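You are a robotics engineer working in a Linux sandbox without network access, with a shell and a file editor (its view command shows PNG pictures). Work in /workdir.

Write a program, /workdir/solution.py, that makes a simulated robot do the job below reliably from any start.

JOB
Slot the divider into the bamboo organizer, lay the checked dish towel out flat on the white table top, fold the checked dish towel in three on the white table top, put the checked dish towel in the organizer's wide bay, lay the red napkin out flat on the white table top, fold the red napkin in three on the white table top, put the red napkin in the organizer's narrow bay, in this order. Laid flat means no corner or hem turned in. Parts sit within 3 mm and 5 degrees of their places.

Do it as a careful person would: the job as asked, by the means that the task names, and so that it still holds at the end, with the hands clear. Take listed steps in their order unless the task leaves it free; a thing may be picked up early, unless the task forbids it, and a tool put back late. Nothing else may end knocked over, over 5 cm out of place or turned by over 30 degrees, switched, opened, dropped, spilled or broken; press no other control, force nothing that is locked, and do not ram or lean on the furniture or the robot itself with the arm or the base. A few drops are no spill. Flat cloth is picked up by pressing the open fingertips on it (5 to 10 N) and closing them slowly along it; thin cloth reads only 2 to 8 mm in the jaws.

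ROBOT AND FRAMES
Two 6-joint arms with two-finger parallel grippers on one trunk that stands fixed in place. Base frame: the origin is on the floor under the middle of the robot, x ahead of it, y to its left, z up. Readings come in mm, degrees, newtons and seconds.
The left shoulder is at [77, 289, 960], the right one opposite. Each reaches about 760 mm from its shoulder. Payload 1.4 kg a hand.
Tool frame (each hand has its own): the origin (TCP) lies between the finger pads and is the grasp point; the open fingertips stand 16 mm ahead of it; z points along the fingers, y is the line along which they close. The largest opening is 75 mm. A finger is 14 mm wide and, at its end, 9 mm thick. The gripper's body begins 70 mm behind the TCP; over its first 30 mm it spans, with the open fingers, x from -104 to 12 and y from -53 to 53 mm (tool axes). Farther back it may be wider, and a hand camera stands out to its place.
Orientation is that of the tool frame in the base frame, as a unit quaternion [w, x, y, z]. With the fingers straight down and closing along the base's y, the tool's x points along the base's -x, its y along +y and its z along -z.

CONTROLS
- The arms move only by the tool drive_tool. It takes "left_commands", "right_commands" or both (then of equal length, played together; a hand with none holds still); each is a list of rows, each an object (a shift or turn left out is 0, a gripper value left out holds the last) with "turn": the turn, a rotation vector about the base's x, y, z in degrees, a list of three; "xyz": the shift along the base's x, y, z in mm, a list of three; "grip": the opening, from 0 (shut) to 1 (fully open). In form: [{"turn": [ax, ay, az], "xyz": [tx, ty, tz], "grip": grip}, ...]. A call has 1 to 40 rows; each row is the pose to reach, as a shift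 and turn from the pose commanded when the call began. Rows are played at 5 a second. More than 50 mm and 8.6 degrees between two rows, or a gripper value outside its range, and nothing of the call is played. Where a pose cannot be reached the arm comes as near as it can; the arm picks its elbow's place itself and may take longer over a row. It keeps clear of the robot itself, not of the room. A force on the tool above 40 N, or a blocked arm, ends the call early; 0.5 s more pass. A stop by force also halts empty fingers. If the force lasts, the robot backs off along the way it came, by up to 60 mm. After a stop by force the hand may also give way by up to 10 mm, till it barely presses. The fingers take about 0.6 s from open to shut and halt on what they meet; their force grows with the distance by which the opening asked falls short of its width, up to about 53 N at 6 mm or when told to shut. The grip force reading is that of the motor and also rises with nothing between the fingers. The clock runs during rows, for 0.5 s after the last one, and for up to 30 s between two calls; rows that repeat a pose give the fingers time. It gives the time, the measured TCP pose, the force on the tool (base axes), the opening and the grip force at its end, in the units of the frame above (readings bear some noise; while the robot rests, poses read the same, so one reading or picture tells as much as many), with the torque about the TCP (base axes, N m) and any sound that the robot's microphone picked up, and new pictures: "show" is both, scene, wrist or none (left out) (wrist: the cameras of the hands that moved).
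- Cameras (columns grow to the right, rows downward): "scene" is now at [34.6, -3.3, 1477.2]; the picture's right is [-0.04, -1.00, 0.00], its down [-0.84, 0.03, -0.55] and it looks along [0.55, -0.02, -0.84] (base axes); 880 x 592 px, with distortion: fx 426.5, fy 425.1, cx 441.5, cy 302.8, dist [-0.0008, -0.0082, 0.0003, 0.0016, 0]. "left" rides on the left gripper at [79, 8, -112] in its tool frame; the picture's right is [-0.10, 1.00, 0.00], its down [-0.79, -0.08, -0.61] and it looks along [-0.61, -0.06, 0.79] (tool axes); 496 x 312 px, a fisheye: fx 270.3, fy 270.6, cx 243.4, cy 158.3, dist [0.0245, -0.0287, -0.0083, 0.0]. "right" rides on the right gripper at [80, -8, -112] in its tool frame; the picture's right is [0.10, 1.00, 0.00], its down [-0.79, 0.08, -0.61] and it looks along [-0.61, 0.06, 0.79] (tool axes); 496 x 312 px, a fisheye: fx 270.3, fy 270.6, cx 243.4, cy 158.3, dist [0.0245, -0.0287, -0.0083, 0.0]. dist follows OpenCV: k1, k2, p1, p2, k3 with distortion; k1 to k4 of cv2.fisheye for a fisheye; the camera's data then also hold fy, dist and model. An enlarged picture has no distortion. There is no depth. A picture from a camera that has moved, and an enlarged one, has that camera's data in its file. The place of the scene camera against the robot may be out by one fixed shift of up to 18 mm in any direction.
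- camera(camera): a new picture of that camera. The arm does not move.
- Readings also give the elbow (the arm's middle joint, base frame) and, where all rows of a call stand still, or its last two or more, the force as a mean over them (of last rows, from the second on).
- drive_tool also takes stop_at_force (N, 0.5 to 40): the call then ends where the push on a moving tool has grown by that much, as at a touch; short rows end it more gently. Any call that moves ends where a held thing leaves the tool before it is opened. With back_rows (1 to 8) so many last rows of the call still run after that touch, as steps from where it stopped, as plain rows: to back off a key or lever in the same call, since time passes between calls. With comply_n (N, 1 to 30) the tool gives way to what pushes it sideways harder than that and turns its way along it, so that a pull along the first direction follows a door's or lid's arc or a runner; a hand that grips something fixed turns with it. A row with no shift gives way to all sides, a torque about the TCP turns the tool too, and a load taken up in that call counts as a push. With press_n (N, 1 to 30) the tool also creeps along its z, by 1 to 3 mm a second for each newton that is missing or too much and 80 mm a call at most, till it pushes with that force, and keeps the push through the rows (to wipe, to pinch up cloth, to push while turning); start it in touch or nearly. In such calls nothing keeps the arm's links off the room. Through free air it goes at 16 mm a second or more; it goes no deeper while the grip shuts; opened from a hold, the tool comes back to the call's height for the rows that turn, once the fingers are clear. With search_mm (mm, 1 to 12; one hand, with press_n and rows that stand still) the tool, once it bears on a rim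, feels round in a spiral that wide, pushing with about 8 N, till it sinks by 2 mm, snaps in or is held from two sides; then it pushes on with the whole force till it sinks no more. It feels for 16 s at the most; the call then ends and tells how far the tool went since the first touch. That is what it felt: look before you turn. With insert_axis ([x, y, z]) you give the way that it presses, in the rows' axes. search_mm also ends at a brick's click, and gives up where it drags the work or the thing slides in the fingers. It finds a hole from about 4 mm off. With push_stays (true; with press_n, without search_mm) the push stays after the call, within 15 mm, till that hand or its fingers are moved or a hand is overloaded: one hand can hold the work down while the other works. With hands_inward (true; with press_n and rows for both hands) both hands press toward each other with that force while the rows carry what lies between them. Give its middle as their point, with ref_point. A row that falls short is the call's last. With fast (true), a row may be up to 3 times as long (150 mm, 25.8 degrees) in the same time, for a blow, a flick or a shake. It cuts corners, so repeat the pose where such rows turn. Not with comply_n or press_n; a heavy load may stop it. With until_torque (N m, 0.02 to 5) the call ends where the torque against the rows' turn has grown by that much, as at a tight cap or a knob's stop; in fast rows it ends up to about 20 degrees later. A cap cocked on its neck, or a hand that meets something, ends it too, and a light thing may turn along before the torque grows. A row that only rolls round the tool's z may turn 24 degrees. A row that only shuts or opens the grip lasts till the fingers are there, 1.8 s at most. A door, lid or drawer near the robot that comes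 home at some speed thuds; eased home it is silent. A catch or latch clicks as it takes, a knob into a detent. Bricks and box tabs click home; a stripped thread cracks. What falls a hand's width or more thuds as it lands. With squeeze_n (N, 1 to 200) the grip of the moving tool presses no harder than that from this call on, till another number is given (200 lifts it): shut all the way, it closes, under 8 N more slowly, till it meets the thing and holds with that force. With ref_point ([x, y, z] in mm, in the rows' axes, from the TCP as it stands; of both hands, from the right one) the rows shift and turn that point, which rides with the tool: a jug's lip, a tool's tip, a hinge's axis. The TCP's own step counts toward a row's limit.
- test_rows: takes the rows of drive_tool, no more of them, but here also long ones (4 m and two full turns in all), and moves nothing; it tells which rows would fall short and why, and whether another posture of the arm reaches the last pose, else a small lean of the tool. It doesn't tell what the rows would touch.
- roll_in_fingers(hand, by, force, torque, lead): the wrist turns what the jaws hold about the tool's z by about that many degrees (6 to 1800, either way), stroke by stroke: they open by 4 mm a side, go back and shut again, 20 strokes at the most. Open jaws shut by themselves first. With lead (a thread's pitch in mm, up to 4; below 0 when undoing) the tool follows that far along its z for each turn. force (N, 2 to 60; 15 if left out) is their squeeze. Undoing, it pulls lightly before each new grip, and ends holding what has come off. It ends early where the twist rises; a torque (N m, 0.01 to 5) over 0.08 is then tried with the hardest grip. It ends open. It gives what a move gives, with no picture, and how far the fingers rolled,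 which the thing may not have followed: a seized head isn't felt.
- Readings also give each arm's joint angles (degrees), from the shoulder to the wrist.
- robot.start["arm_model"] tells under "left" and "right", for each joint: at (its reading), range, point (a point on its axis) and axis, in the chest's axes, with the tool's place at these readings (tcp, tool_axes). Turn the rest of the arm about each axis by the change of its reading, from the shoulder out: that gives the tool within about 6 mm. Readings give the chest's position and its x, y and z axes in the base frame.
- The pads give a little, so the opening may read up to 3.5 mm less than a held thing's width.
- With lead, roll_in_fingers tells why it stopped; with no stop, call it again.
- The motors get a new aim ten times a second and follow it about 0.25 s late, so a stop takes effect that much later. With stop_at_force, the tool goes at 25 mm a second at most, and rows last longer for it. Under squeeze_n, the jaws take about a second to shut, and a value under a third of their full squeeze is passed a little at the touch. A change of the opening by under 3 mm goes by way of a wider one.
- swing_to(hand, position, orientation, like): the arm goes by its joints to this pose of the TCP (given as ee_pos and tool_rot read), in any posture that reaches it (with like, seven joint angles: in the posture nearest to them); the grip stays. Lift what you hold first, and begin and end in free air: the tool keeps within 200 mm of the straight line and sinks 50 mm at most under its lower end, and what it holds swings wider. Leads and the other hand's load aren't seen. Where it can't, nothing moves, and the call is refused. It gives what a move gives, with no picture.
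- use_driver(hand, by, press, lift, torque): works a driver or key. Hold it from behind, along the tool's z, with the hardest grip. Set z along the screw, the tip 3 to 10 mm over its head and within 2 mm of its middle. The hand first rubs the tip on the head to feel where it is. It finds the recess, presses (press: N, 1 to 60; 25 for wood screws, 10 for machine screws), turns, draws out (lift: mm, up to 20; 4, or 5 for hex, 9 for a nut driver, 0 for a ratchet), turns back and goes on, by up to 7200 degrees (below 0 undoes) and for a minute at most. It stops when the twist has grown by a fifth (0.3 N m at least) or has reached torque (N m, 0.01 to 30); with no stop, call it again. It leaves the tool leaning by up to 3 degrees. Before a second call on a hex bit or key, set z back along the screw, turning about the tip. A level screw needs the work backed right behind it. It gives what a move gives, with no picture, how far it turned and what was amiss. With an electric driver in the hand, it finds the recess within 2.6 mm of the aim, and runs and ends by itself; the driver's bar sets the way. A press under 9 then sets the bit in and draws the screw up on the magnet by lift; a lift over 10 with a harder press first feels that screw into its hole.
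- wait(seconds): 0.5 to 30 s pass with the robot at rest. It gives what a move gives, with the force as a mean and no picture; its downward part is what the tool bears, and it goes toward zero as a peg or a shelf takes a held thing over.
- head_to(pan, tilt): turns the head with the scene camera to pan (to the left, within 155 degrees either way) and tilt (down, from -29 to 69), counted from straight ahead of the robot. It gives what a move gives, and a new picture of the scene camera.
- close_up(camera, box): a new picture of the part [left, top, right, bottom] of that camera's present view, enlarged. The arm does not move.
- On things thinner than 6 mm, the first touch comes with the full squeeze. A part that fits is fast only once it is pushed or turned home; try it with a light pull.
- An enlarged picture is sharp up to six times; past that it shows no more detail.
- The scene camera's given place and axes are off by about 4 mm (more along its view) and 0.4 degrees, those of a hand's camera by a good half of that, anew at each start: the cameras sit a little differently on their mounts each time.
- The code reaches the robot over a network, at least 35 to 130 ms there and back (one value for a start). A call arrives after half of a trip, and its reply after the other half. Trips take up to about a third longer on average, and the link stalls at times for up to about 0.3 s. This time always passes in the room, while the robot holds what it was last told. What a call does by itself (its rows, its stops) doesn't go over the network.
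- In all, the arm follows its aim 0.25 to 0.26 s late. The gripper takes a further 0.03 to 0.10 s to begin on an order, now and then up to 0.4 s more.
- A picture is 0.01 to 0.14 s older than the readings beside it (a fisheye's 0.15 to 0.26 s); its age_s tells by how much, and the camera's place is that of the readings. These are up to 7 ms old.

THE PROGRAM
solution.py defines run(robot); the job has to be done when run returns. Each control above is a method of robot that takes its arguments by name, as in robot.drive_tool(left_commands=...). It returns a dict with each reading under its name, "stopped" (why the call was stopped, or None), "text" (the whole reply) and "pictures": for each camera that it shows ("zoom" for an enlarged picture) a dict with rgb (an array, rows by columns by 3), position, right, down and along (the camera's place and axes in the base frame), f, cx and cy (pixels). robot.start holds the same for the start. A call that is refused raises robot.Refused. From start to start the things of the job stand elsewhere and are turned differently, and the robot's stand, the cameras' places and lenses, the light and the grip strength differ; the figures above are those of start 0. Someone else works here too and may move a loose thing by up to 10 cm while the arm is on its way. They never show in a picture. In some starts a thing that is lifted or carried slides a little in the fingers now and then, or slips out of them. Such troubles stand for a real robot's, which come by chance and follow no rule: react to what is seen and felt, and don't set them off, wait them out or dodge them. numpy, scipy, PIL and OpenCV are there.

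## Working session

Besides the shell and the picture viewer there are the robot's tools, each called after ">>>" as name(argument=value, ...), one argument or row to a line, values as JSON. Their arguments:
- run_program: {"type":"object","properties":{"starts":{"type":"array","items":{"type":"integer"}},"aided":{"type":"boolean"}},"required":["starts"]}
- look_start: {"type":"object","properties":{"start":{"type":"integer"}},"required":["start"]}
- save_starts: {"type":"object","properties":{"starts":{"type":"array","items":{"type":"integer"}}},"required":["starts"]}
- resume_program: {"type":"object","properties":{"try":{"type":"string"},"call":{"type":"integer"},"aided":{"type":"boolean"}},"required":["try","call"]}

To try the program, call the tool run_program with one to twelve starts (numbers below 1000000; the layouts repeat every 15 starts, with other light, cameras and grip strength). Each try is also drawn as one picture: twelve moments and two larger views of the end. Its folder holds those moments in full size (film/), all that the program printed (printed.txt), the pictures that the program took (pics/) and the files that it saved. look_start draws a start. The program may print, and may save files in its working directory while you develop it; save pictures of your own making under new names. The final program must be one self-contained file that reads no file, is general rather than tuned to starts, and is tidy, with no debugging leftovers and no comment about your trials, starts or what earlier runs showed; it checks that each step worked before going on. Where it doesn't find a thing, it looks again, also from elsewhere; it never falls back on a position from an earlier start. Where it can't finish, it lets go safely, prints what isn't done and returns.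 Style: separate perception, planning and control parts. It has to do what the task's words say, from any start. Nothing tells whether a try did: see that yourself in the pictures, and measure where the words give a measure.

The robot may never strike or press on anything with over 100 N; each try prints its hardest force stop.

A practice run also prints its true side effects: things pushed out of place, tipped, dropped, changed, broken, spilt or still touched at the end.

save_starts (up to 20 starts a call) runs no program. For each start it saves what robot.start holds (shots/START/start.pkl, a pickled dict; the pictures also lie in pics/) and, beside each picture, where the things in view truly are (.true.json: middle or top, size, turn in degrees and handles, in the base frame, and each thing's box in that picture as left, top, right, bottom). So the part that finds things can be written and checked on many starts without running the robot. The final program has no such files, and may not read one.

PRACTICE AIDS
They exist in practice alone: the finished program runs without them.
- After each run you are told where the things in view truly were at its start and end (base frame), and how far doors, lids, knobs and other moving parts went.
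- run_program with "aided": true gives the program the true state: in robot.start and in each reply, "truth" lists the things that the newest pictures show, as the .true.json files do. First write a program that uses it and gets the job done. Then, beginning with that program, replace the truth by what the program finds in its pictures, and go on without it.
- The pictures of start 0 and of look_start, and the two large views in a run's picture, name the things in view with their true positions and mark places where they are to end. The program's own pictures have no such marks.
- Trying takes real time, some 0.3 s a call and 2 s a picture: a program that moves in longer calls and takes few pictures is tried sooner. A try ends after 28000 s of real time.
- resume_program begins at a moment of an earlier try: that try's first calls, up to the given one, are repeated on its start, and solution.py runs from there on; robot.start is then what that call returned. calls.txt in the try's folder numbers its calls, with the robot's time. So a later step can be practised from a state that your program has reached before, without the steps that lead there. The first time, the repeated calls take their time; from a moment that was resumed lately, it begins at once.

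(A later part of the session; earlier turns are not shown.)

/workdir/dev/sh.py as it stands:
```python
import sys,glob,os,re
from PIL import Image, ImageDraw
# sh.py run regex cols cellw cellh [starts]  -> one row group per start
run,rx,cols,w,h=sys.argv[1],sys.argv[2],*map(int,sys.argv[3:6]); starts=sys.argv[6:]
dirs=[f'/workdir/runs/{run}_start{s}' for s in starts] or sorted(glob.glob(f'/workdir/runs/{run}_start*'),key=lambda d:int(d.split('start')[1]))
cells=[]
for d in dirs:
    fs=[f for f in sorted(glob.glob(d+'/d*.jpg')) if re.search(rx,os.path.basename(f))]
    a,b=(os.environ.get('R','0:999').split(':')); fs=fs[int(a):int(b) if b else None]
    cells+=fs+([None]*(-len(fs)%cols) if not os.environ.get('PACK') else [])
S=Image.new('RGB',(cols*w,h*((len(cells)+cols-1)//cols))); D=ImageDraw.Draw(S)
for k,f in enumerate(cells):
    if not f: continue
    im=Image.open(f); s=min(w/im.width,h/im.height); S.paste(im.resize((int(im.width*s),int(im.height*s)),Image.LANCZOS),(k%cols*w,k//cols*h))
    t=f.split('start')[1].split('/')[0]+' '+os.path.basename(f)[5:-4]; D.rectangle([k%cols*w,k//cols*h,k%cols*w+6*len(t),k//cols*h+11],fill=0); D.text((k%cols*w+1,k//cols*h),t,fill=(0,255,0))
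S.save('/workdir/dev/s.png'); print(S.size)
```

View /workdir/dev/s.png

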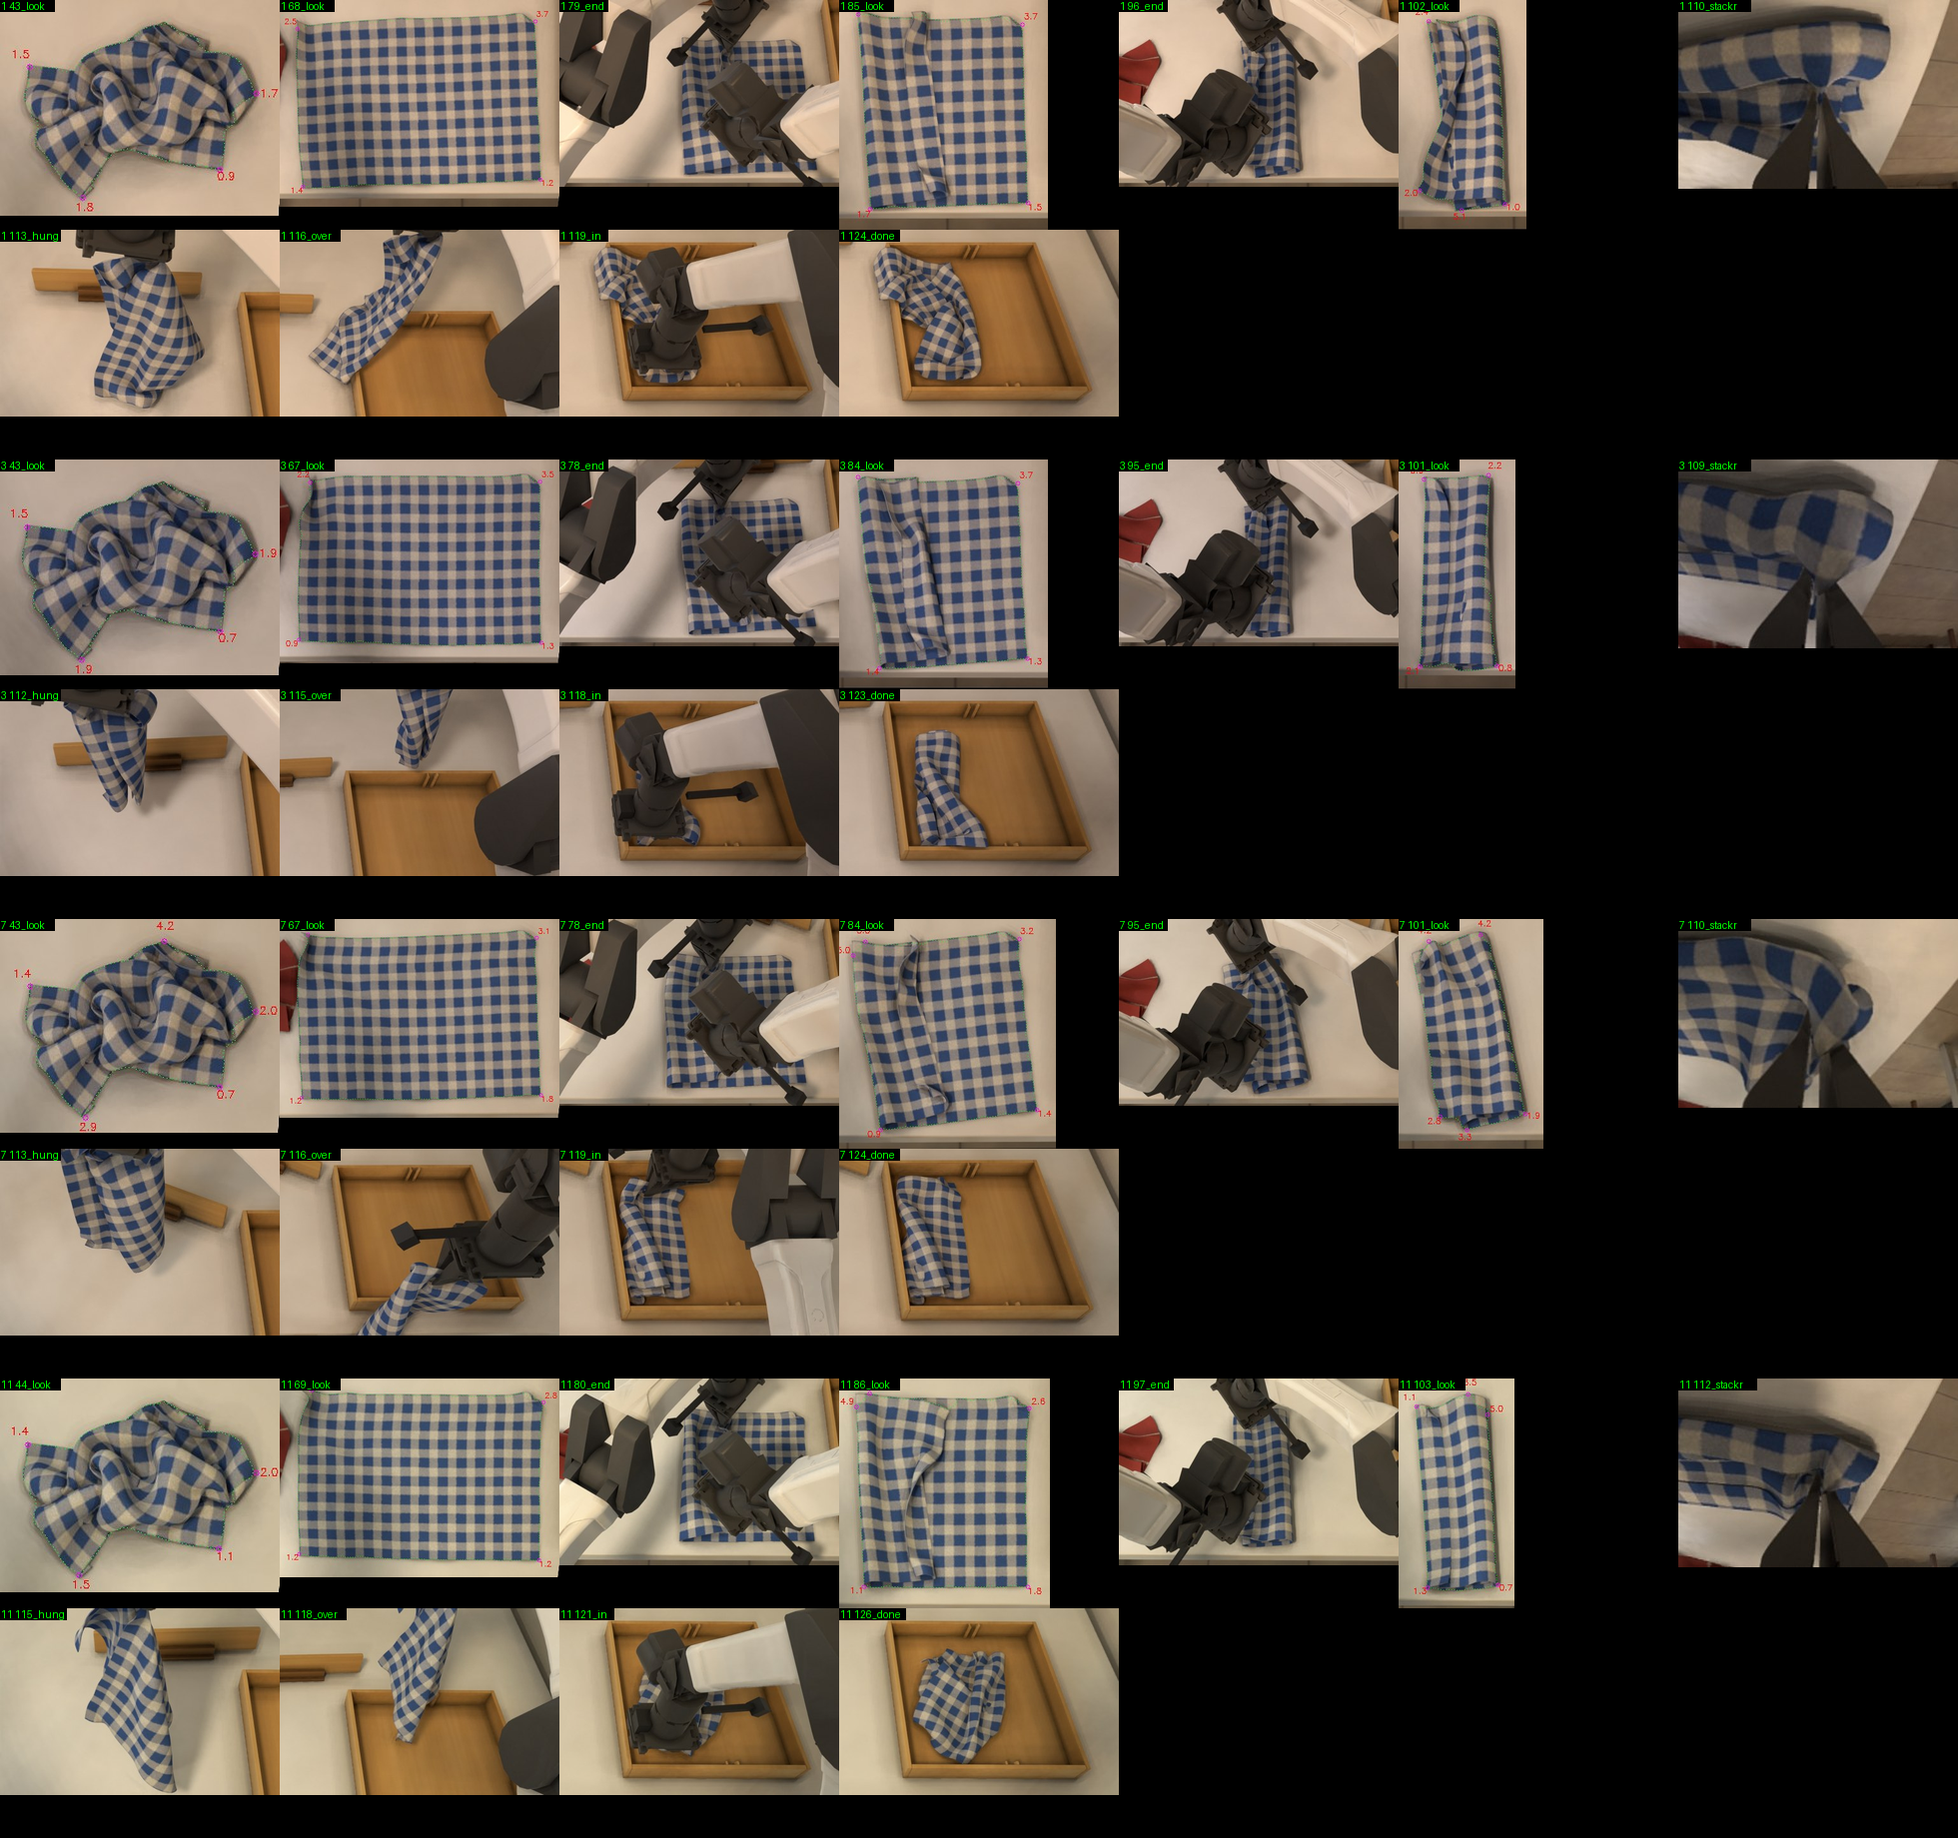

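```bash
cd /workdir && python3 dev/sh.py 017 'look|end|stack|hung|over|in|done' 7 280 230 12 13 14 2; for s in 3 7 11 12 13 14; do echo == $s; grep -E 'look|sheet|name' runs/017_start$s/log.txt | cut -c1-230; done
```

```text
(1960, 1610)
== 3
[43 t=61] look che cover 0.29 c [471.8  52.6] sides [245.7 170.3] yaw -77.82 | true [[371, 108, 741], [403, -46, 741], [545, -16, 748], [517, 165, 743]] 799.0
[67 t=102] look che cover 1.01 c [438.1  73.5] sides [385.6 271. ] yaw -89.66 | true [[310, 253, 741], [307, -131, 741], [557, -127, 741], [562, 237, 746]] 764.0
[67 t=102] sheet [438.3  62.1] -0.93 264.62 379.07
[67 t=102] sheet [438.3  62.1] -0.93 264.62 379.07
[84 t=135] look che cover 0.6 c [433.1   3.3] sides [280.  230.9] yaw 3.21 | true [[289, 80, 741], [304, -130, 741], [552, -114, 741], [554, 116, 741]] 760.0
[84 t=135] sheet [429.2 -10.5] 4.49 267.34 220.67
[101 t=161] look che cover 0.26 c [422.4  77.8] sides [279.1 109.2] yaw 1.5 | true [[289, 119, 743], [286, 9, 752], [552, 17, 750], [553, 112, 751]] 767.0
[101 t=161] sheet [423.9  67.7] 0.21 272.31 91.98
[123 t=200] {'name': 'checked dish towel', 'centre': [446.0, -262.0, 761.0], 'corners': [[330.0, -303.0, 795.0], [567.0, -309.0, 759.0], [571.0, -229.0, 761.0], [336.0, -200.0, 763.0]], 'top_z': 797.0}
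== 7
[43 t=64] look che cover 0.29 c [483.6  39.4] sides [246.9 169.6] yaw -78.15 | true [[371, 108, 741], [403, -46, 741], [545, -16, 748], [517, 165, 743]] 799.0
[67 t=107] look che cover 1.01 c [453.4  77.3] sides [388.6 269.8] yaw -89.02 | true [[310, 268, 741], [314, -115, 741], [564, -108, 741], [563, 261, 762]] 762.0
[67 t=107] sheet [438.5  81.2] 1.48 261.37 382.77
[67 t=107] sheet [438.5  81.2] 1.48 261.37 382.77
[84 t=135] look che cover 0.64 c [453.4   3.6] sides [276.8 246.7] yaw 6.19 | true [[294, 98, 741], [321, -130, 741], [568, -104, 741], [559, 137, 756]] 779.0
[84 t=135] sheet [437.   4.] 7.71 265.3 236.95
[101 t=167] look che cover 0.32 c [445.2  66.9] sides [279.5 126. ] yaw 11.31 | true [[309, 109, 745], [311, -15, 755], [574, 38, 741], [548, 148, 741]] 767.0
[101 t=167] sheet [432.6  67.8] 9.64 270.5 118.13
[124 t=212] {'name': 'checked dish towel', 'centre': [490.0, -234.0, 757.0], 'corners': [[368.0, -293.0, 747.0], [615.0, -315.0, 746.0], [623.0, -205.0, 748.0], [362.0, -181.0, 765.0]], 'top_z': 788.0}
== 11
[44 t=63] look che cover 0.29 c [469.1  42. ] sides [247.8 170.1] yaw -78.87 | true [[371, 108, 741], [403, -46, 741], [545, -16, 748], [517, 165, 743]] 799.0
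[69 t=107] look che cover 1.03 c [447.6  60.5] sides [392.4 270.7] yaw 89.33 | true [[321, 252, 741], [316, -132, 741], [566, -133, 748], [572, 243, 761]] 761.0
[69 t=107] sheet [451.5  62.1] -0.82 263.54 386.78
[69 t=107] sheet [451.5  62.1] -0.82 263.54 386.78
[86 t=134] look che cover 0.64 c [441.5  -8.5] sides [275. 245.] yaw 0.0 | true [[308, 101, 741], [310, -128, 741], [560, -127, 748], [575, 114, 750]] 769.0
[86 t=134] sheet [443.5  -8.2] 0.51 265.1 236.1
[103 t=160] look che cover 0.28 c [438.9  67.8] sides [288.  105.9] yaw 3.48 | true [[298, 112, 744], [303, 8, 751], [569, 24, 752], [563, 128, 743]] 767.0
[103 t=160] sheet [440.5  68. ] 4.19 276.48 101.65
[126 t=200] {'name': 'checked dish towel', 'centre': [486.0, -298.0, 758.0], 'corners': [[356.0, -293.0, 758.0], [574.0, -399.0, 763.0], [587.0, -287.0, 765.0], [378.0, -236.0, 746.0]], 'top_z': 795.0}
== 12
[43 t=62] look che cover 0.29 c [480.2  41.9] sides [247.9 169.3] yaw -78.7 | true [[371, 108, 741], [403, -46, 741], [545, -16, 748], [517, 165, 743]] 799.0
[66 t=102] look che cover 1.01 c [453.  77.] sides [389.9 272.2] yaw 86.97 | true [[306, -109, 741], [556, -112, 742], [579, 253, 765], [324, 274, 741]] 765.0
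[66 t=102] sheet [442.7  81.5] -2.01 261.62 381.11
[66 t=102] sheet [442.7  81.5] -2.01 261.62 381.11
[83 t=129] look che cover 0.62 c [444.1  18.9] sides [276.9 247. ] yaw -1.33 | true [[303, 117, 759], [298, -100, 741], [546, -105, 742], [565, 140, 751]] 770.0
[83 t=129] sheet [431.9  15.3] -0.22 264.02 231.91
[100 t=160] look che cover 0.24 c [449.2  95. ] sides [288.1 103.7] yaw -0.68 | true [[321, 146, 758], [300, 46, 742], [566, 51, 744], [557, 147, 741]] 775.0
[100 t=160] sheet [431.4  92.3] 3.13 254.36 87.33
[123 t=200] {'name': 'checked dish towel', 'centre': [446.0, -282.0, 760.0], 'corners': [[337.0, -280.0, 752.0], [572.0, -335.0, 748.0], [560.0, -257.0, 746.0], [362.0, -201.0, 752.0]], 'top_z': 786.0}
== 13
[43 t=61] look che cover 0.29 c [461.9  43.5] sides [247.1 169.7] yaw -78.33 | true [[371, 108, 741], [403, -46, 741], [545, -16, 748], [517, 165, 743]] 799.0
[68 t=105] look che cover 1.04 c [430.   65.2] sides [388.4 272. ] yaw -90.0 | true [[307, 253, 741], [307, -129, 741], [556, -128, 744], [567, 253, 742]] 754.0
[68 t=105] sheet [438.1  65.3] -0.01 264.91 385.06
[68 t=105] sheet [438.1  65.3] -0.01 264.91 385.06
[85 t=136] look che cover 0.55 c [424.  -6.] sides [272.6 233.5] yaw 1.42 | true [[298, 65, 745], [304, -126, 741], [552, -119, 744], [546, 110, 759]] 774.0
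[85 t=136] sheet [437.4 -19.2] 2.16 255.03 203.77
[102 t=162] look che cover 0.26 c [422.7  58.9] sides [276.9 112.3] yaw 1.1 | true [[301, 92, 744], [294, 14, 760], [561, 1, 741], [552, 113, 757]] 776.0
[102 t=162] sheet [448.   52.7] 3.53 234.01 96.3
[125 t=207] {'name': 'checked dish towel', 'centre': [450.0, -259.0, 758.0], 'corners': [[353.0, -232.0, 748.0], [374.0, -300.0, 765.0], [565.0, -321.0, 764.0], [572.0, -193.0, 747.0]], 'top_z': 803.0}
== 14
[45 t=66] look che cover 0.3 c [469.7  58.8] sides [246.8 170.3] yaw -77.78 | true [[371, 108, 741], [403, -46, 741], [545, -16, 748], [517, 165, 743]] 799.0
[68 t=106] look che cover 1.03 c [439.7  86.3] sides [391.2 269.4] yaw 89.14 | true [[313, 261, 741], [307, -122, 741], [556, -124, 746], [572, 255, 745]] 752.0
[68 t=106] sheet [442.3  70.7] -1.17 262.68 386.55
[68 t=106] sheet [442.3  70.7] -1.17 262.68 386.55
[85 t=134] look che cover 0.61 c [437.5  11.6] sides [278.  238.9] yaw 0.96 | true [[301, 85, 742], [305, -126, 741], [554, -120, 745], [565, 113, 759]] 782.0
[85 t=134] sheet [436.1  -8.8] 2.76 264.22 227.77
[102 t=160] look che cover 0.28 c [434.6  65.1] sides [283.  110.6] yaw 7.32 | true [[301, 76, 758], [302, -6, 760], [568, 14, 741], [560, 117, 756]] 773.0
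[102 t=160] sheet [436.5  50.2] 5.73 271.75 103.92
[125 t=207] {'name': 'checked dish towel', 'centre': [436.0, -218.0, 763.0], 'corners': [[337.0, -295.0, 755.0], [576.0, -287.0, 746.0], [618.0, -235.0, 763.0], [278.0, -137.0, 744.0]], 'top_z': 809.0}
```

View /workdir/dev/s.png

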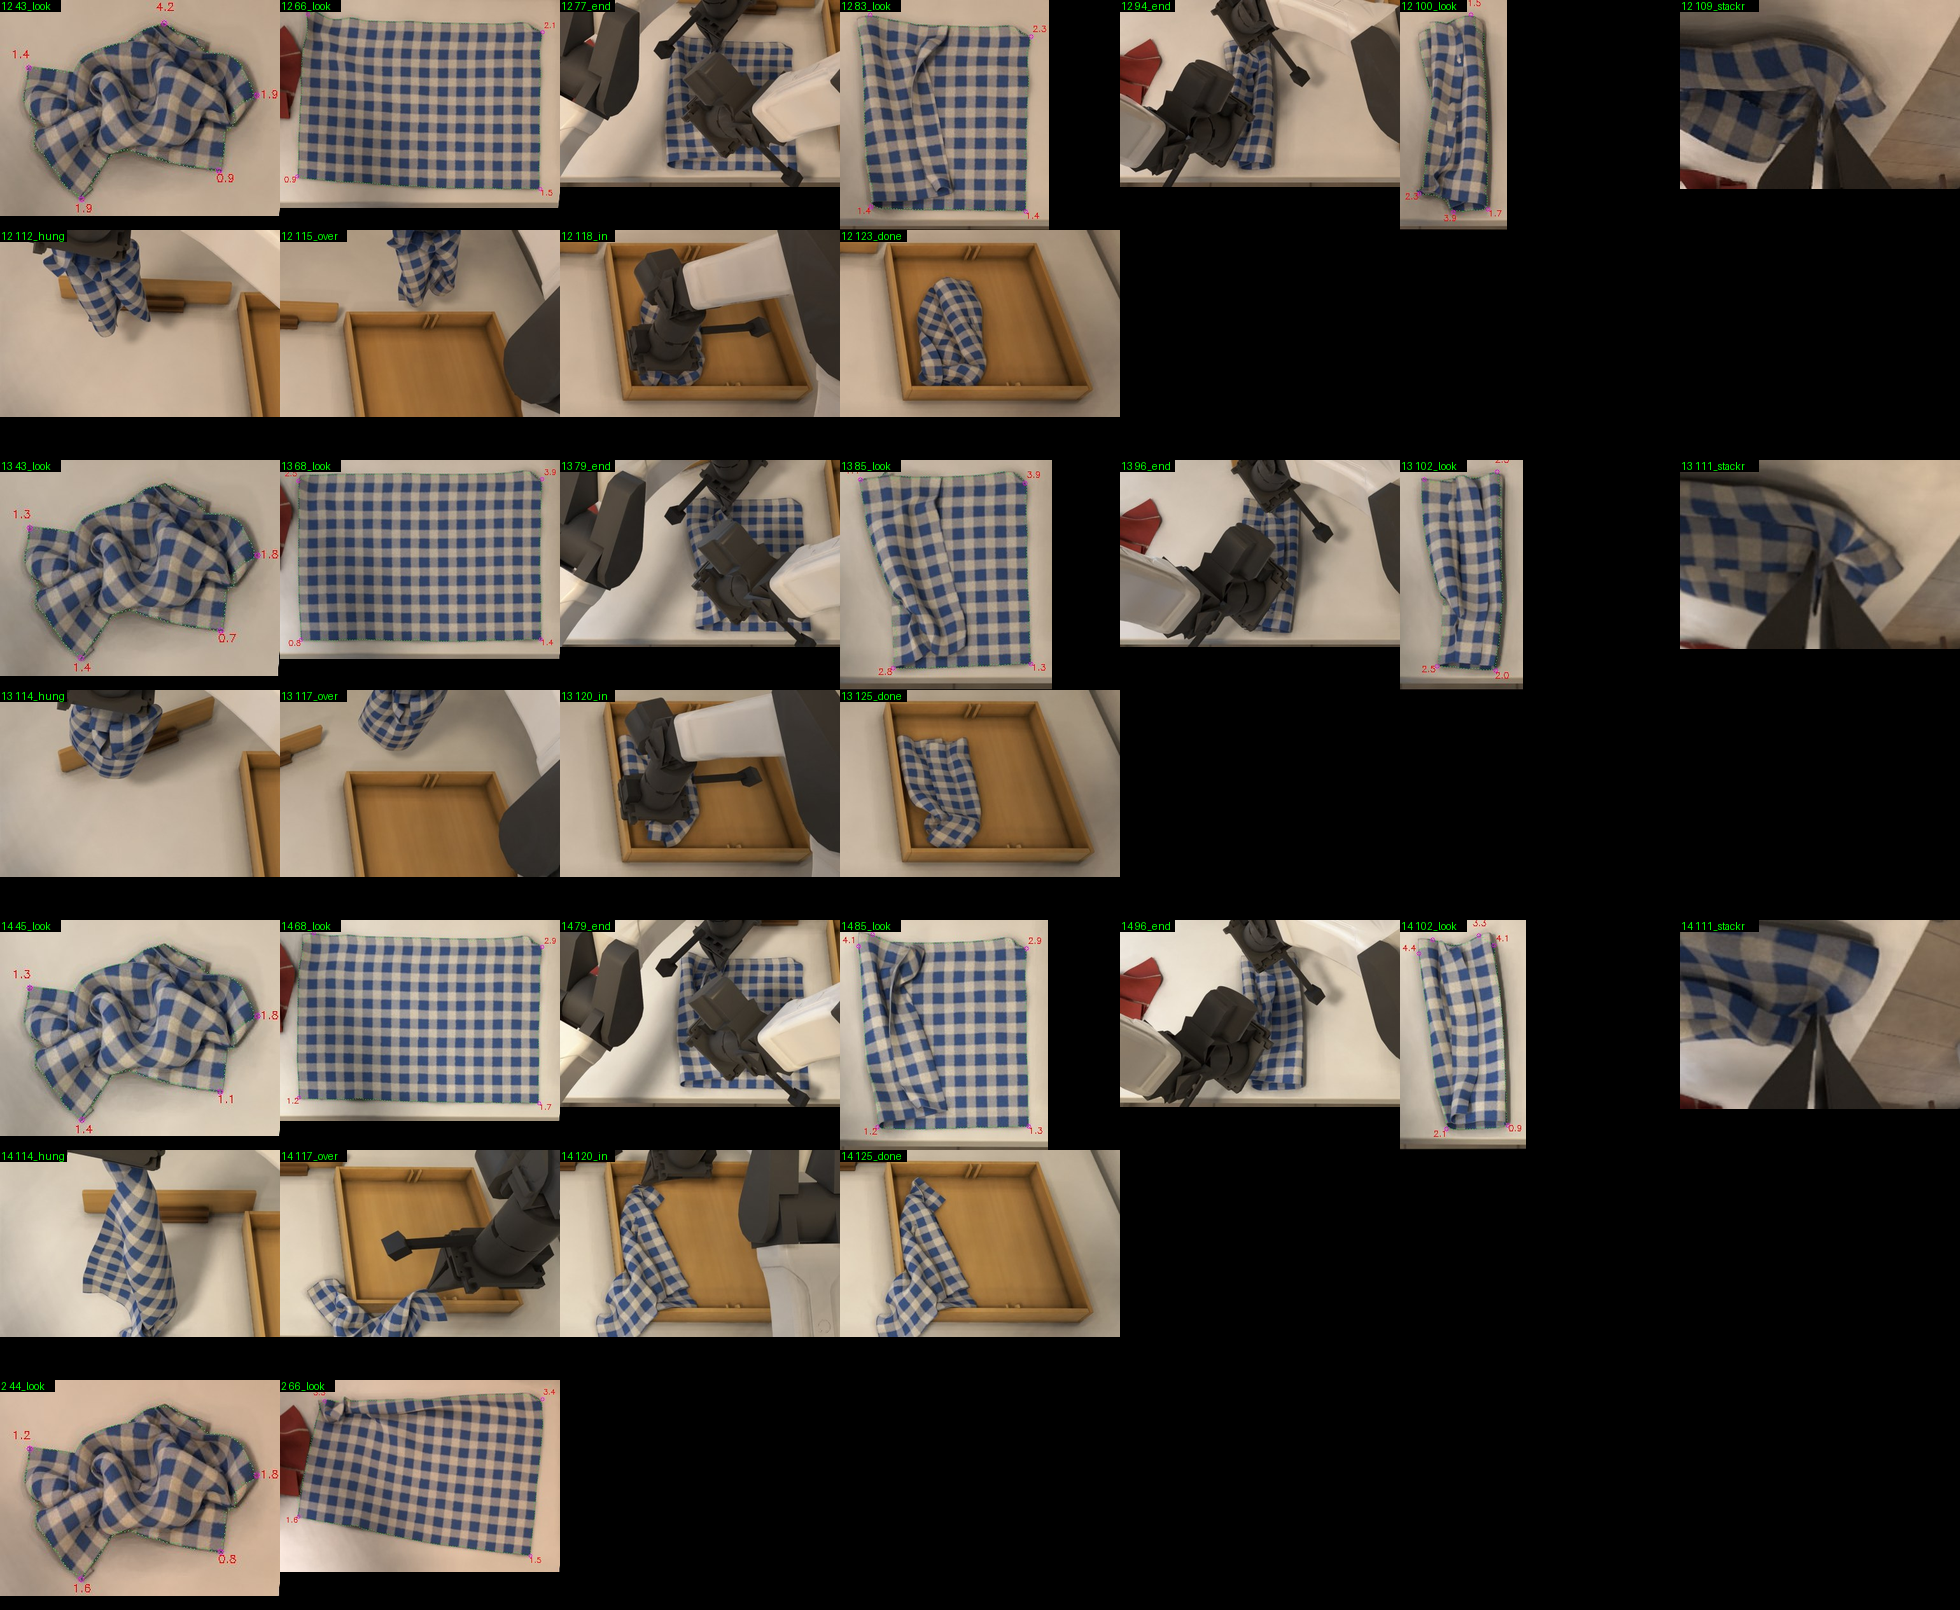

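```bash
cd /workdir && for s in 1 3 7 11 12 13 14; do grep pinch runs/017_start$s/log.txt | sed -E 's/shift.*open/open/' | awk -v s=$s '{printf "%s ", $(NF)} END {print " <- start",s}'; done; ls runs/015_start1 | head -40; sed -n 1,60p dev/x2.py | cut -c1-200
```

```text
2.4 1.8 2.3 2.2 1.9 2.7 2.6  <- start 1
2.3 1.9 1.8 2.5 2.0 2.3 3.7  <- start 3
2.7 1.8 2.4 1.8 2.3 2.2 6.7  <- start 7
2.6 1.7 1.7 2.1 1.8 1.9 1.9  <- start 11
2.2 2.2 1.7 2.1 1.5 3.5 4.4  <- start 12
2.7 1.8 1.9 2.2 1.8 1.8 4.9  <- start 13
2.5 1.7 1.8 2.4 1.9 2.1 1.2  <- start 14
calls.txt
d001_35_look.jpg
d002_51_hang.jpg
d003_58_look.jpg
d004_66_p0l.jpg
d005_67_p0r.jpg
d006_73_look.jpg
d007_81_p1l.jpg
d008_82_p1r.jpg
d009_88_look.jpg
d010_96_p2l.jpg
d011_97_p2r.jpg
d012_103_look.jpg
d013_111_p3l.jpg
d014_112_p3r.jpg
d015_118_look.jpg
d016_130_look.jpg
d017_142_look.jpg
d018_155_look.jpg
d019_167_look.jpg
d020_179_look.jpg
d021_191_look.jpg
d022_203_look.jpg
d023_215_look.jpg
film
film.png
log.txt
pics
printed.txt
solution.py
state.pkl
_fa=fit_arm_errors
def fit_arm_errors(e,v,t,o):
    if t: log('touch err',e.correct(t[0]).tip[2]-o.foot)
    _fa(e,v,t,o); log('cal',e.hand,e.values)
def pinch(S,seen,G,width=38,press=7,anchor=1.0,lift=10,level=False,roll=0.0,thick=0):
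    """G: hand -> (spot,yaw,pitch,inward)"""
    A=S.arms
    sg={h:np.sign(heading(G[h][1]+90)@G[h][3]) for h in G}
    at=lambda h,z: Pose(at_height(G[h][0],S.level+z),pointing(G[h][1],G[h][2],-sg[h]*roll))
    for h in G: A.errors[h].trim[:2]=0
    if any(norm(A.pose(h).tip[:2]-G[h][0])>30 for h in G): A.move({h:[at(h,95),at(h,22+thick)] for h in G},[FAST,CARRY],grips={h:width for h in G},hold=1)
    else: A.move({h:[at(h,22+thick)] for h in G},CARRY,grips={h:width for h in G},hold=3)
    M={}
    for h in G:
        M[h]=match_views(seen,A.hand_picture(h),A.pose(h),A.opening(h),G[h][0],S.level+1+thick); A.errors[h].trim[:2]-=M[h][0]
    A.move({h:[at(h,10),at(h,4)] for h in G},[60,SLOW]); A.touch_down(G,press); info={}
    for h in G:
        z=A.pose(h).tip[2]-S.level-1-6*np.sin(np.radians(G[h][2]))
        lever=1000*np.dot(A.state[h+'_ft_torque'],unit(np.cross(A.pose(h).rot[:,1],UP)))/max(A.force(h)[2],4)*sg[h]
        if level: A.level_fingers(h,press,width)
        info[h]=('shift',M[h][0],'like',M[h][1],'z',z,'lever',round(lever),'F',A.force(h)[2],'err',A.pose(h).tip[:2]-G[h][0])
        if not thick: A.errors[h].trim[2]-=0.6*np.clip(z,-4,4)
    ks=np.array([0.8,0.6,0.4,0.2,0,0]); rows={}
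    for h in G:
        p=A.reading(h); ax=p.rot[:,1]*[1,1,0]*sg[h]; rows[h]=[p.shifted(ax*anchor*width/2*(1-k)+ax*0.3*i) for i,k in enumerate(ks)]
    A.play(rows,{h:width*ks for h in G},press_n=press,insert_axis=[0,0,-1])
    if any(A.opening(h)>8 for h in G): A.stand(G,2,{h:0 for h in G})
    o={h:A.opening(h) for h in G}
    try: A.shift({h:UP*lift for h in G},30)
    except Setback as e: log('  ',e)
    for h in G: log('pinch',h,G[h][0].round(),round(G[h][1]),G[h][2],'roll',roll,*info[h],'open',o[h],A.opening(h))
    return {h:A.opening(h)>0.45 for h in G}
def grasp(S,seen,G,**kw):
    r0=kw.pop('roll',0)
    for roll in (0,1.5,-1.5,3):
        ok=pinch(S,seen,G,roll=r0+roll,**kw); G={h:v for h,v in G.items() if not ok[h]}
        if not G: return
    raise Setback('pinch')
def pick_pitch(hand,spot,yaw,level,lo=0):
    for p in range(lo,50,2):
        if min(joint_room(hand,Pose(at_height(spot,level+z),pointing(yaw,p))) for z in (0,25))>5: return p
    return 48
def setup(robot):
    S=Station(robot); A=S.arms
    A.park(SIDE,0,grips={h:0 for h in SIDE}); A.call('head_to',pan=0,tilt=56); S.find_organizer(); log('org',S.organizer.centre,S.organizer.yaw,S.level)
    for h in SIDE: S.calibrate(h)
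    S.off=S.organizer.centre[:2]-[485,-322]
    return S
def pair(S,x,y,z,span,yaws,pitch):
    return {h:Pose(np.array([x+S.off[0],y+S.off[1]+SIDE[h]*span/2,S.level+z]),pointing(yaws[h],pitch)) for h in SIDE}
def path(*W): return {h:[w[h] for w in W] for h in W[0]}
def span(A): return norm(A.pose('left').tip-A.pose('right').tip)
def lay(S,yc,full,V,far=560,hang=256,skew=0):
    A=S.arms; s=min(span(A),full-50); yaws={h:-SIDE[h]*40 for h in SIDE}; P=lambda x,z,s,p=15: pair(S,x,yc,z,s,yaws,p)
    A.move(path(P(400,150,s,25),P(400,hang+30,s,25)),150)
    while s<full+6:
        s=min(s+35,full-12) if s<full-13 else s+8
        A.move(path(P(400,hang+30,s,25)),SLOW,hold=1); pull=A.force('right')[1]-A.force('left')[1]
        if pull>7: break
    log(f'   span {s:.0f} {span(A):.0f} pull {pull:.1f}')
```

```bash
cd /workdir && PACK=1 python3 dev/sh.py 015 '_p\d[lr]' 8 240 165 1 3 7 12
```

```text
(1920, 660)
```

View /workdir/dev/s.png

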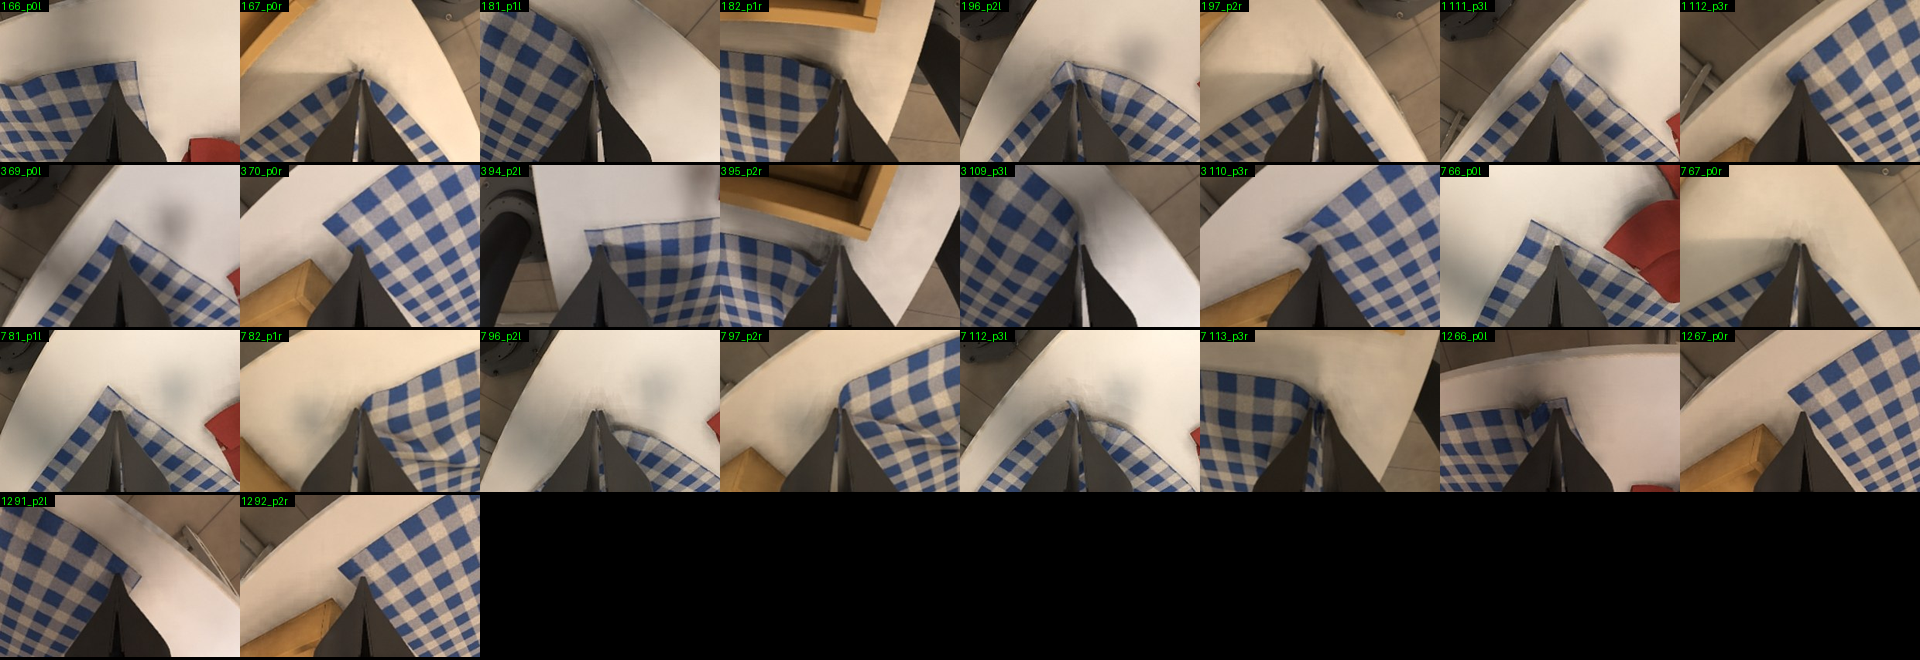

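```bash
cd /workdir && R=1:3 PACK=1 python3 dev/sh.py 017 'look' 4 480 400 1 11 12 13; ls runs/017_start1/pics | head -50
```

```text
(1920, 800)
000_left.json
000_left.png
000_right.json
000_right.png
000_scene.json
000_scene.png
002_scene.json
002_scene.png
003_scene.json
003_scene.png
004_zoom.json
004_zoom.png
005_scene.json
005_scene.png
009_left.json
009_left.png
012_left.json
012_left.png
016_left.json
016_left.png
019_left.json
019_left.png
028_scene.json
028_scene.png
031_right.json
031_right.png
035_right.json
035_right.png
038_right.json
038_right.png
042_right.json
042_right.png
050_scene.json
050_scene.png
051_zoom.json
051_zoom.png
055_left.json
055_left.png
056_right.json
056_right.png
073_scene.json
073_scene.png
081_scene.json
081_scene.png
082_zoom.json
082_zoom.png
086_left.json
086_left.png
087_right.json
087_right.png
```

View /workdir/dev/s.png

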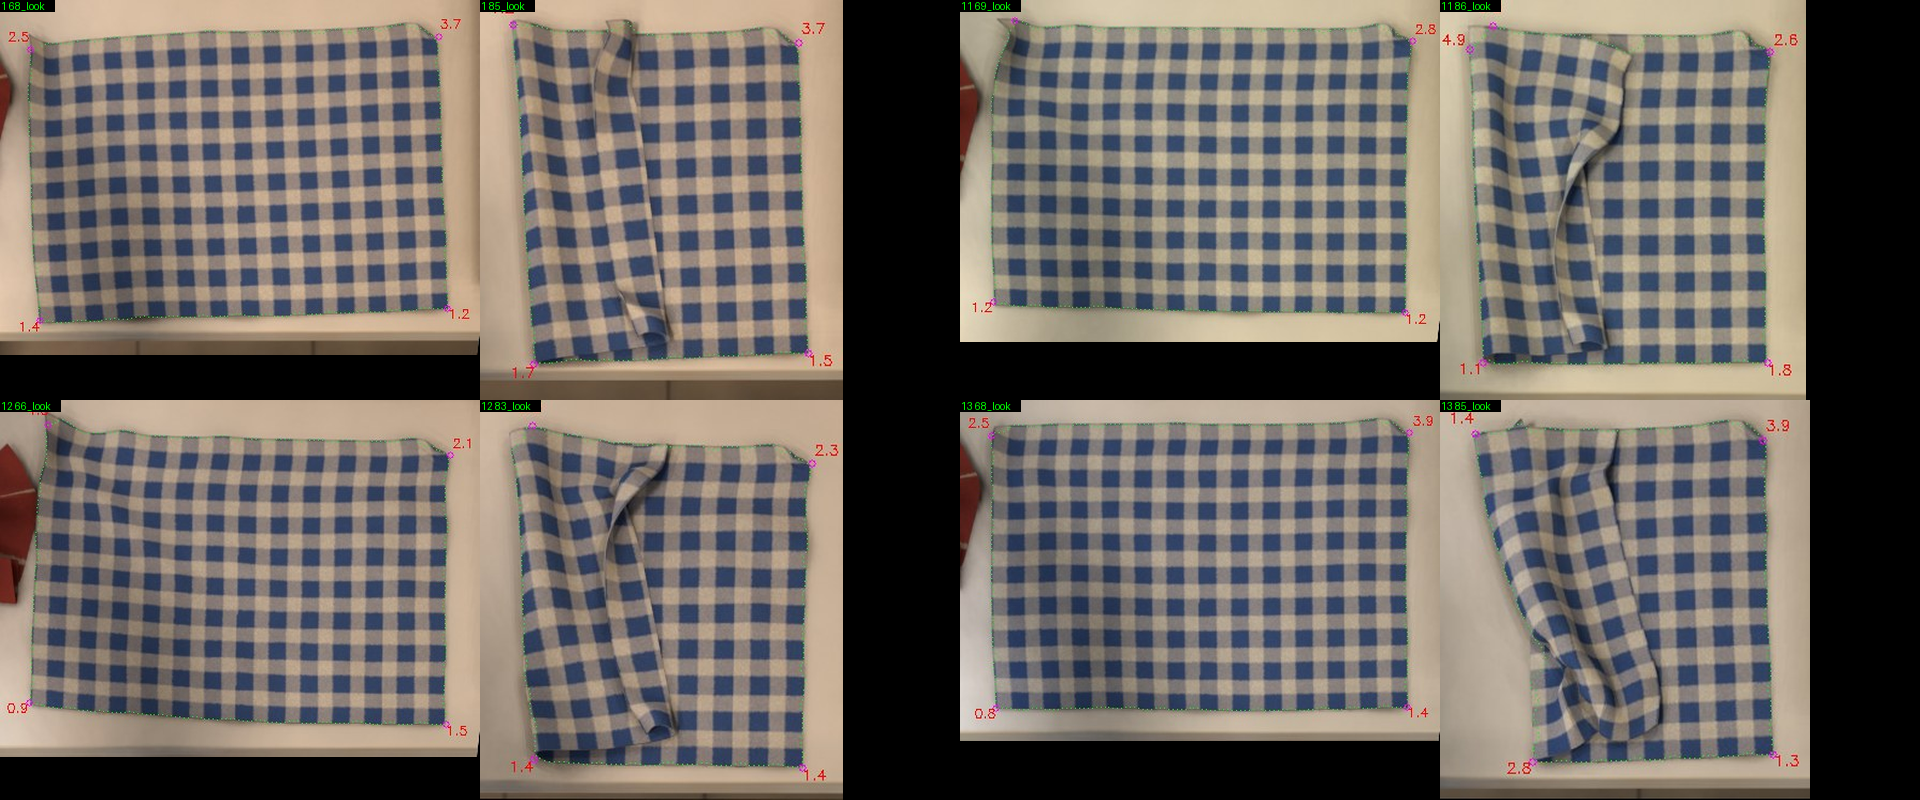

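```bash
cd /workdir && sed -n 60,127p dev/x2.py | cut -c1-260; R=1:2 PACK=1 python3 dev/sh.py 015 'look' 5 390 290
```

```text
    log(f'   span {s:.0f} {span(A):.0f} pull {pull:.1f}')
    save('hang',S.overview().rgb.astype(np.uint8)[60:400,190:700])
    s=span(A)-V.get('slack',6)
    A.move(path(P(280,hang-10,s),P(280,hang/2,s)),150,hold=1)
    end=P(far,8,s); end['left']=end['left'].shifted([-skew,0,0]); mid={h:end[h].shifted([-25,0,10]) for h in SIDE}
    A.move(path(P(380,45,s),mid,end),[CARRY,CARRY,50])
    A.stand(SIDE,2,{h:24 for h in SIDE})
    A.shift({h:np.array([10,6*SIDE[h],30]) for h in SIDE},60)
    A.park(SIDE,S.level+120)
def grab_pair(S,seen,V,targets,pitch):
    C={h:min(seen.corners,key=lambda c:norm(c.point-targets[h])) for h in SIDE}; G={}
    for h,c in C.items():
        spot=c.point-c.outward*13; yaw=bearing(-c.outward)+90*(1 if h=='left' else -1)+(0 if pitch else 0)
        yaw=wrap(yaw-azimuth(h,spot),180)+azimuth(h,spot)
        if pitch: yaw={'right':35,'left':0}[h]
        G[h]=(spot,yaw,pick_pitch(h,spot,yaw,S.level,pitch),-c.outward)
    log('gap',arm_gap({h:Pose(at_height(G[h][0],S.level),pointing(*G[h][1:3])) for h in G}))
    grasp(S,seen,G)
def zoom(S,tag,lo=(300,-150),hi=(620,280)):
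    S.overview(); save(tag,S.close_up([[x+S.off[0],y+S.off[1],S.level] for x in (lo[0],hi[0]) for y in (lo[1],hi[1])]).rgb.astype(np.uint8)[::2,::2])
def fold(S,seen,side,travel,V,layers):
    A=S.arms; sh=Sheet(seen.line); log('sheet',sh.centre,sh.yaw,sh.depth,sh.span); inward=-side*sh.across; ins=V.get('ins',10)
    edge=lambda a: sh.point(a,side*(sh.span/2-ins))
    if V.get('one'): P={'left' if side>0 else 'right':edge(0)}
    else:
        hn,hf=('right','left') if side>0 else ('left','right'); b=V.get('b',12); P={hn:edge(-sh.depth/2+b),hf:edge(sh.depth/2-b-V.get('bf',0))}
    G={}
    for h,p in P.items():
        az=azimuth(h,p); yaw=sh.yaw if V.get('one') or (h==hf) else az-side*10
        G[h]=(p,yaw,pick_pitch(h,p,yaw,S.level,0 if V.get('one') or h==hf else 30),inward)
    if len(G)>1:
        A.move({h:[Pose(at_height(P[h]+(heading(azimuth(h,P[h]))*-60),S.level+130),pointing(G[h][1],G[h][2]))] if h==hf else [A.pose(h)] for h in G})
    grasp(S,seen,G,roll=V.get('roll',0))
    W={h:[] for h in P}; T=travel-2*ins
    for h in P:
        p=A.pose(h).tip[:2]; e=P[h]+inward*T; rad=T/2
        for a in np.linspace(0,np.pi,9)[1:]:
            q=p+(e-p)*(1-np.cos(a))/2; z=8+V.get('h',0.7)*rad*np.sin(a)+(V.get('ze',4)+4*layers)*a/np.pi
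            if len(G)>1 and h==hn: yaw=G[h][1]+(azimuth(h,e)-side*10-G[h][1])*a/np.pi; pit=max(G[h][2],35)
            else: yaw=G[h][1]; pit=G[h][2]
            W[h].append(Pose(at_height(q,S.level+z),pointing(yaw,pit)))
    A.move({h:w[:4] for h,w in W.items()},90); zoom(S,'mid')
    A.move({h:w[4:] for h,w in W.items()},90); zoom(S,'end')
    A.stand(P,2,{h:24 for h in P})
    A.shift({h:at_height(inward*10,30) for h in P},60)
    if len(G)>1: A.shift({h:at_height(heading(azimuth(h,P[h]))*(-90 if h==hn else -10),60) for h in P},CARRY)
    A.park(P,S.level+120)
def stow(S,seen,V,bay_y=-260):
    A=S.arms; sh=Sheet(seen.line); log('sheet',sh.centre,sh.yaw,sh.depth,sh.span); h='right'; ins=V.get('tin',14); w=V.get('tw',50)
    spot=sh.point(-sh.depth/2+ins,0); yaw=sh.yaw+90
    grasp(S,seen,{h:(spot,yaw,pick_pitch(h,spot,yaw,S.level),sh.ahead)},width=w,thick=6,press=V.get('tp',8),anchor=V.get('ta',1)); snap(A,h,'stack')
    p=A.pose(h).tip; L=sh.depth-ins; P=lambda x,y,z: Pose(np.array([x+S.off[0],y+S.off[1],S.level+z]),pointing(90))
    A.move({h:[Pose(p+at_height(sh.ahead*40,L*0.45),pointing(yaw)),Pose(p+at_height(sh.ahead*130,L+55)-[0,50,0],pointing(90))]},100,hold=2); zoom(S,'hung',(450,-200),(800,200))
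    A.move({h:[P(585,bay_y,L+62)]},100,hold=5); zoom(S,'over',(450,-480),(900,-150))
    x1=485+sh.depth/2+V.get('dx',0); W=[P(x1-8,bay_y,L+15)]+[P(x1-L*t-(6 if t<1 else 0),bay_y,10+L*(1-t)*k) for t,k in ((0.15,1),(0.5,1.05),(0.85,1.05),(1,1))]
    A.move({h:W},70); zoom(S,'in',(320,-480),(680,-160))
    A.stand([h],2,{h:20}); A.shift({h:np.array([3,0,70])},60); A.park([h],S.level+120); zoom(S,'done',(320,-480),(680,-160)); log(truth('towel'))
@guarded
def run(robot):
    V={1:dict(one=1),2:dict(one=1,h=0.4,tin=20,tw=60),3:dict(one=1,h=0.95,ins=14,ta=0),7:dict(),11:dict(h=0.45,bf=15,tin=8,tw=44),12:dict(one=1,h=0.7,ze=25,tin=25,tw=70),13:dict(h=0.8,b=30,tin=20,tw=60,ta=0),14:dict(one=1,h=0.25,ins=7,tp=12)}[START%15]; log(V)
    S=setup(robot); A=S.arms
    seen=S.find_cloth(TOWEL); grab_pair(S,seen,V,{'right':S.off+[403,-46],'left':S.off+[371,108]},27); lay(S,55,364,V,skew=20); seen=S.find_cloth(TOWEL)
    sh=Sheet(seen.line); log('sheet',sh.centre-S.off,sh.yaw,sh.depth,sh.span)
    if abs(sh.yaw)>4 or sh.depth<245 or sh.span<370 or abs(sh.centre[1]-S.off[1]-65)>14:
        grab_pair(S,seen,V,{'right':S.off+[320,-130],'left':S.off+[320,250]},0); lay(S,64,366,V); seen=S.find_cloth(TOWEL)
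    fold(S,seen,1,256,V,0); seen=S.find_cloth(TOWEL)
    fold(S,seen,-1,250,V,1); seen=S.find_cloth(TOWEL)
    stow(S,seen,V)
(1950, 580)
```

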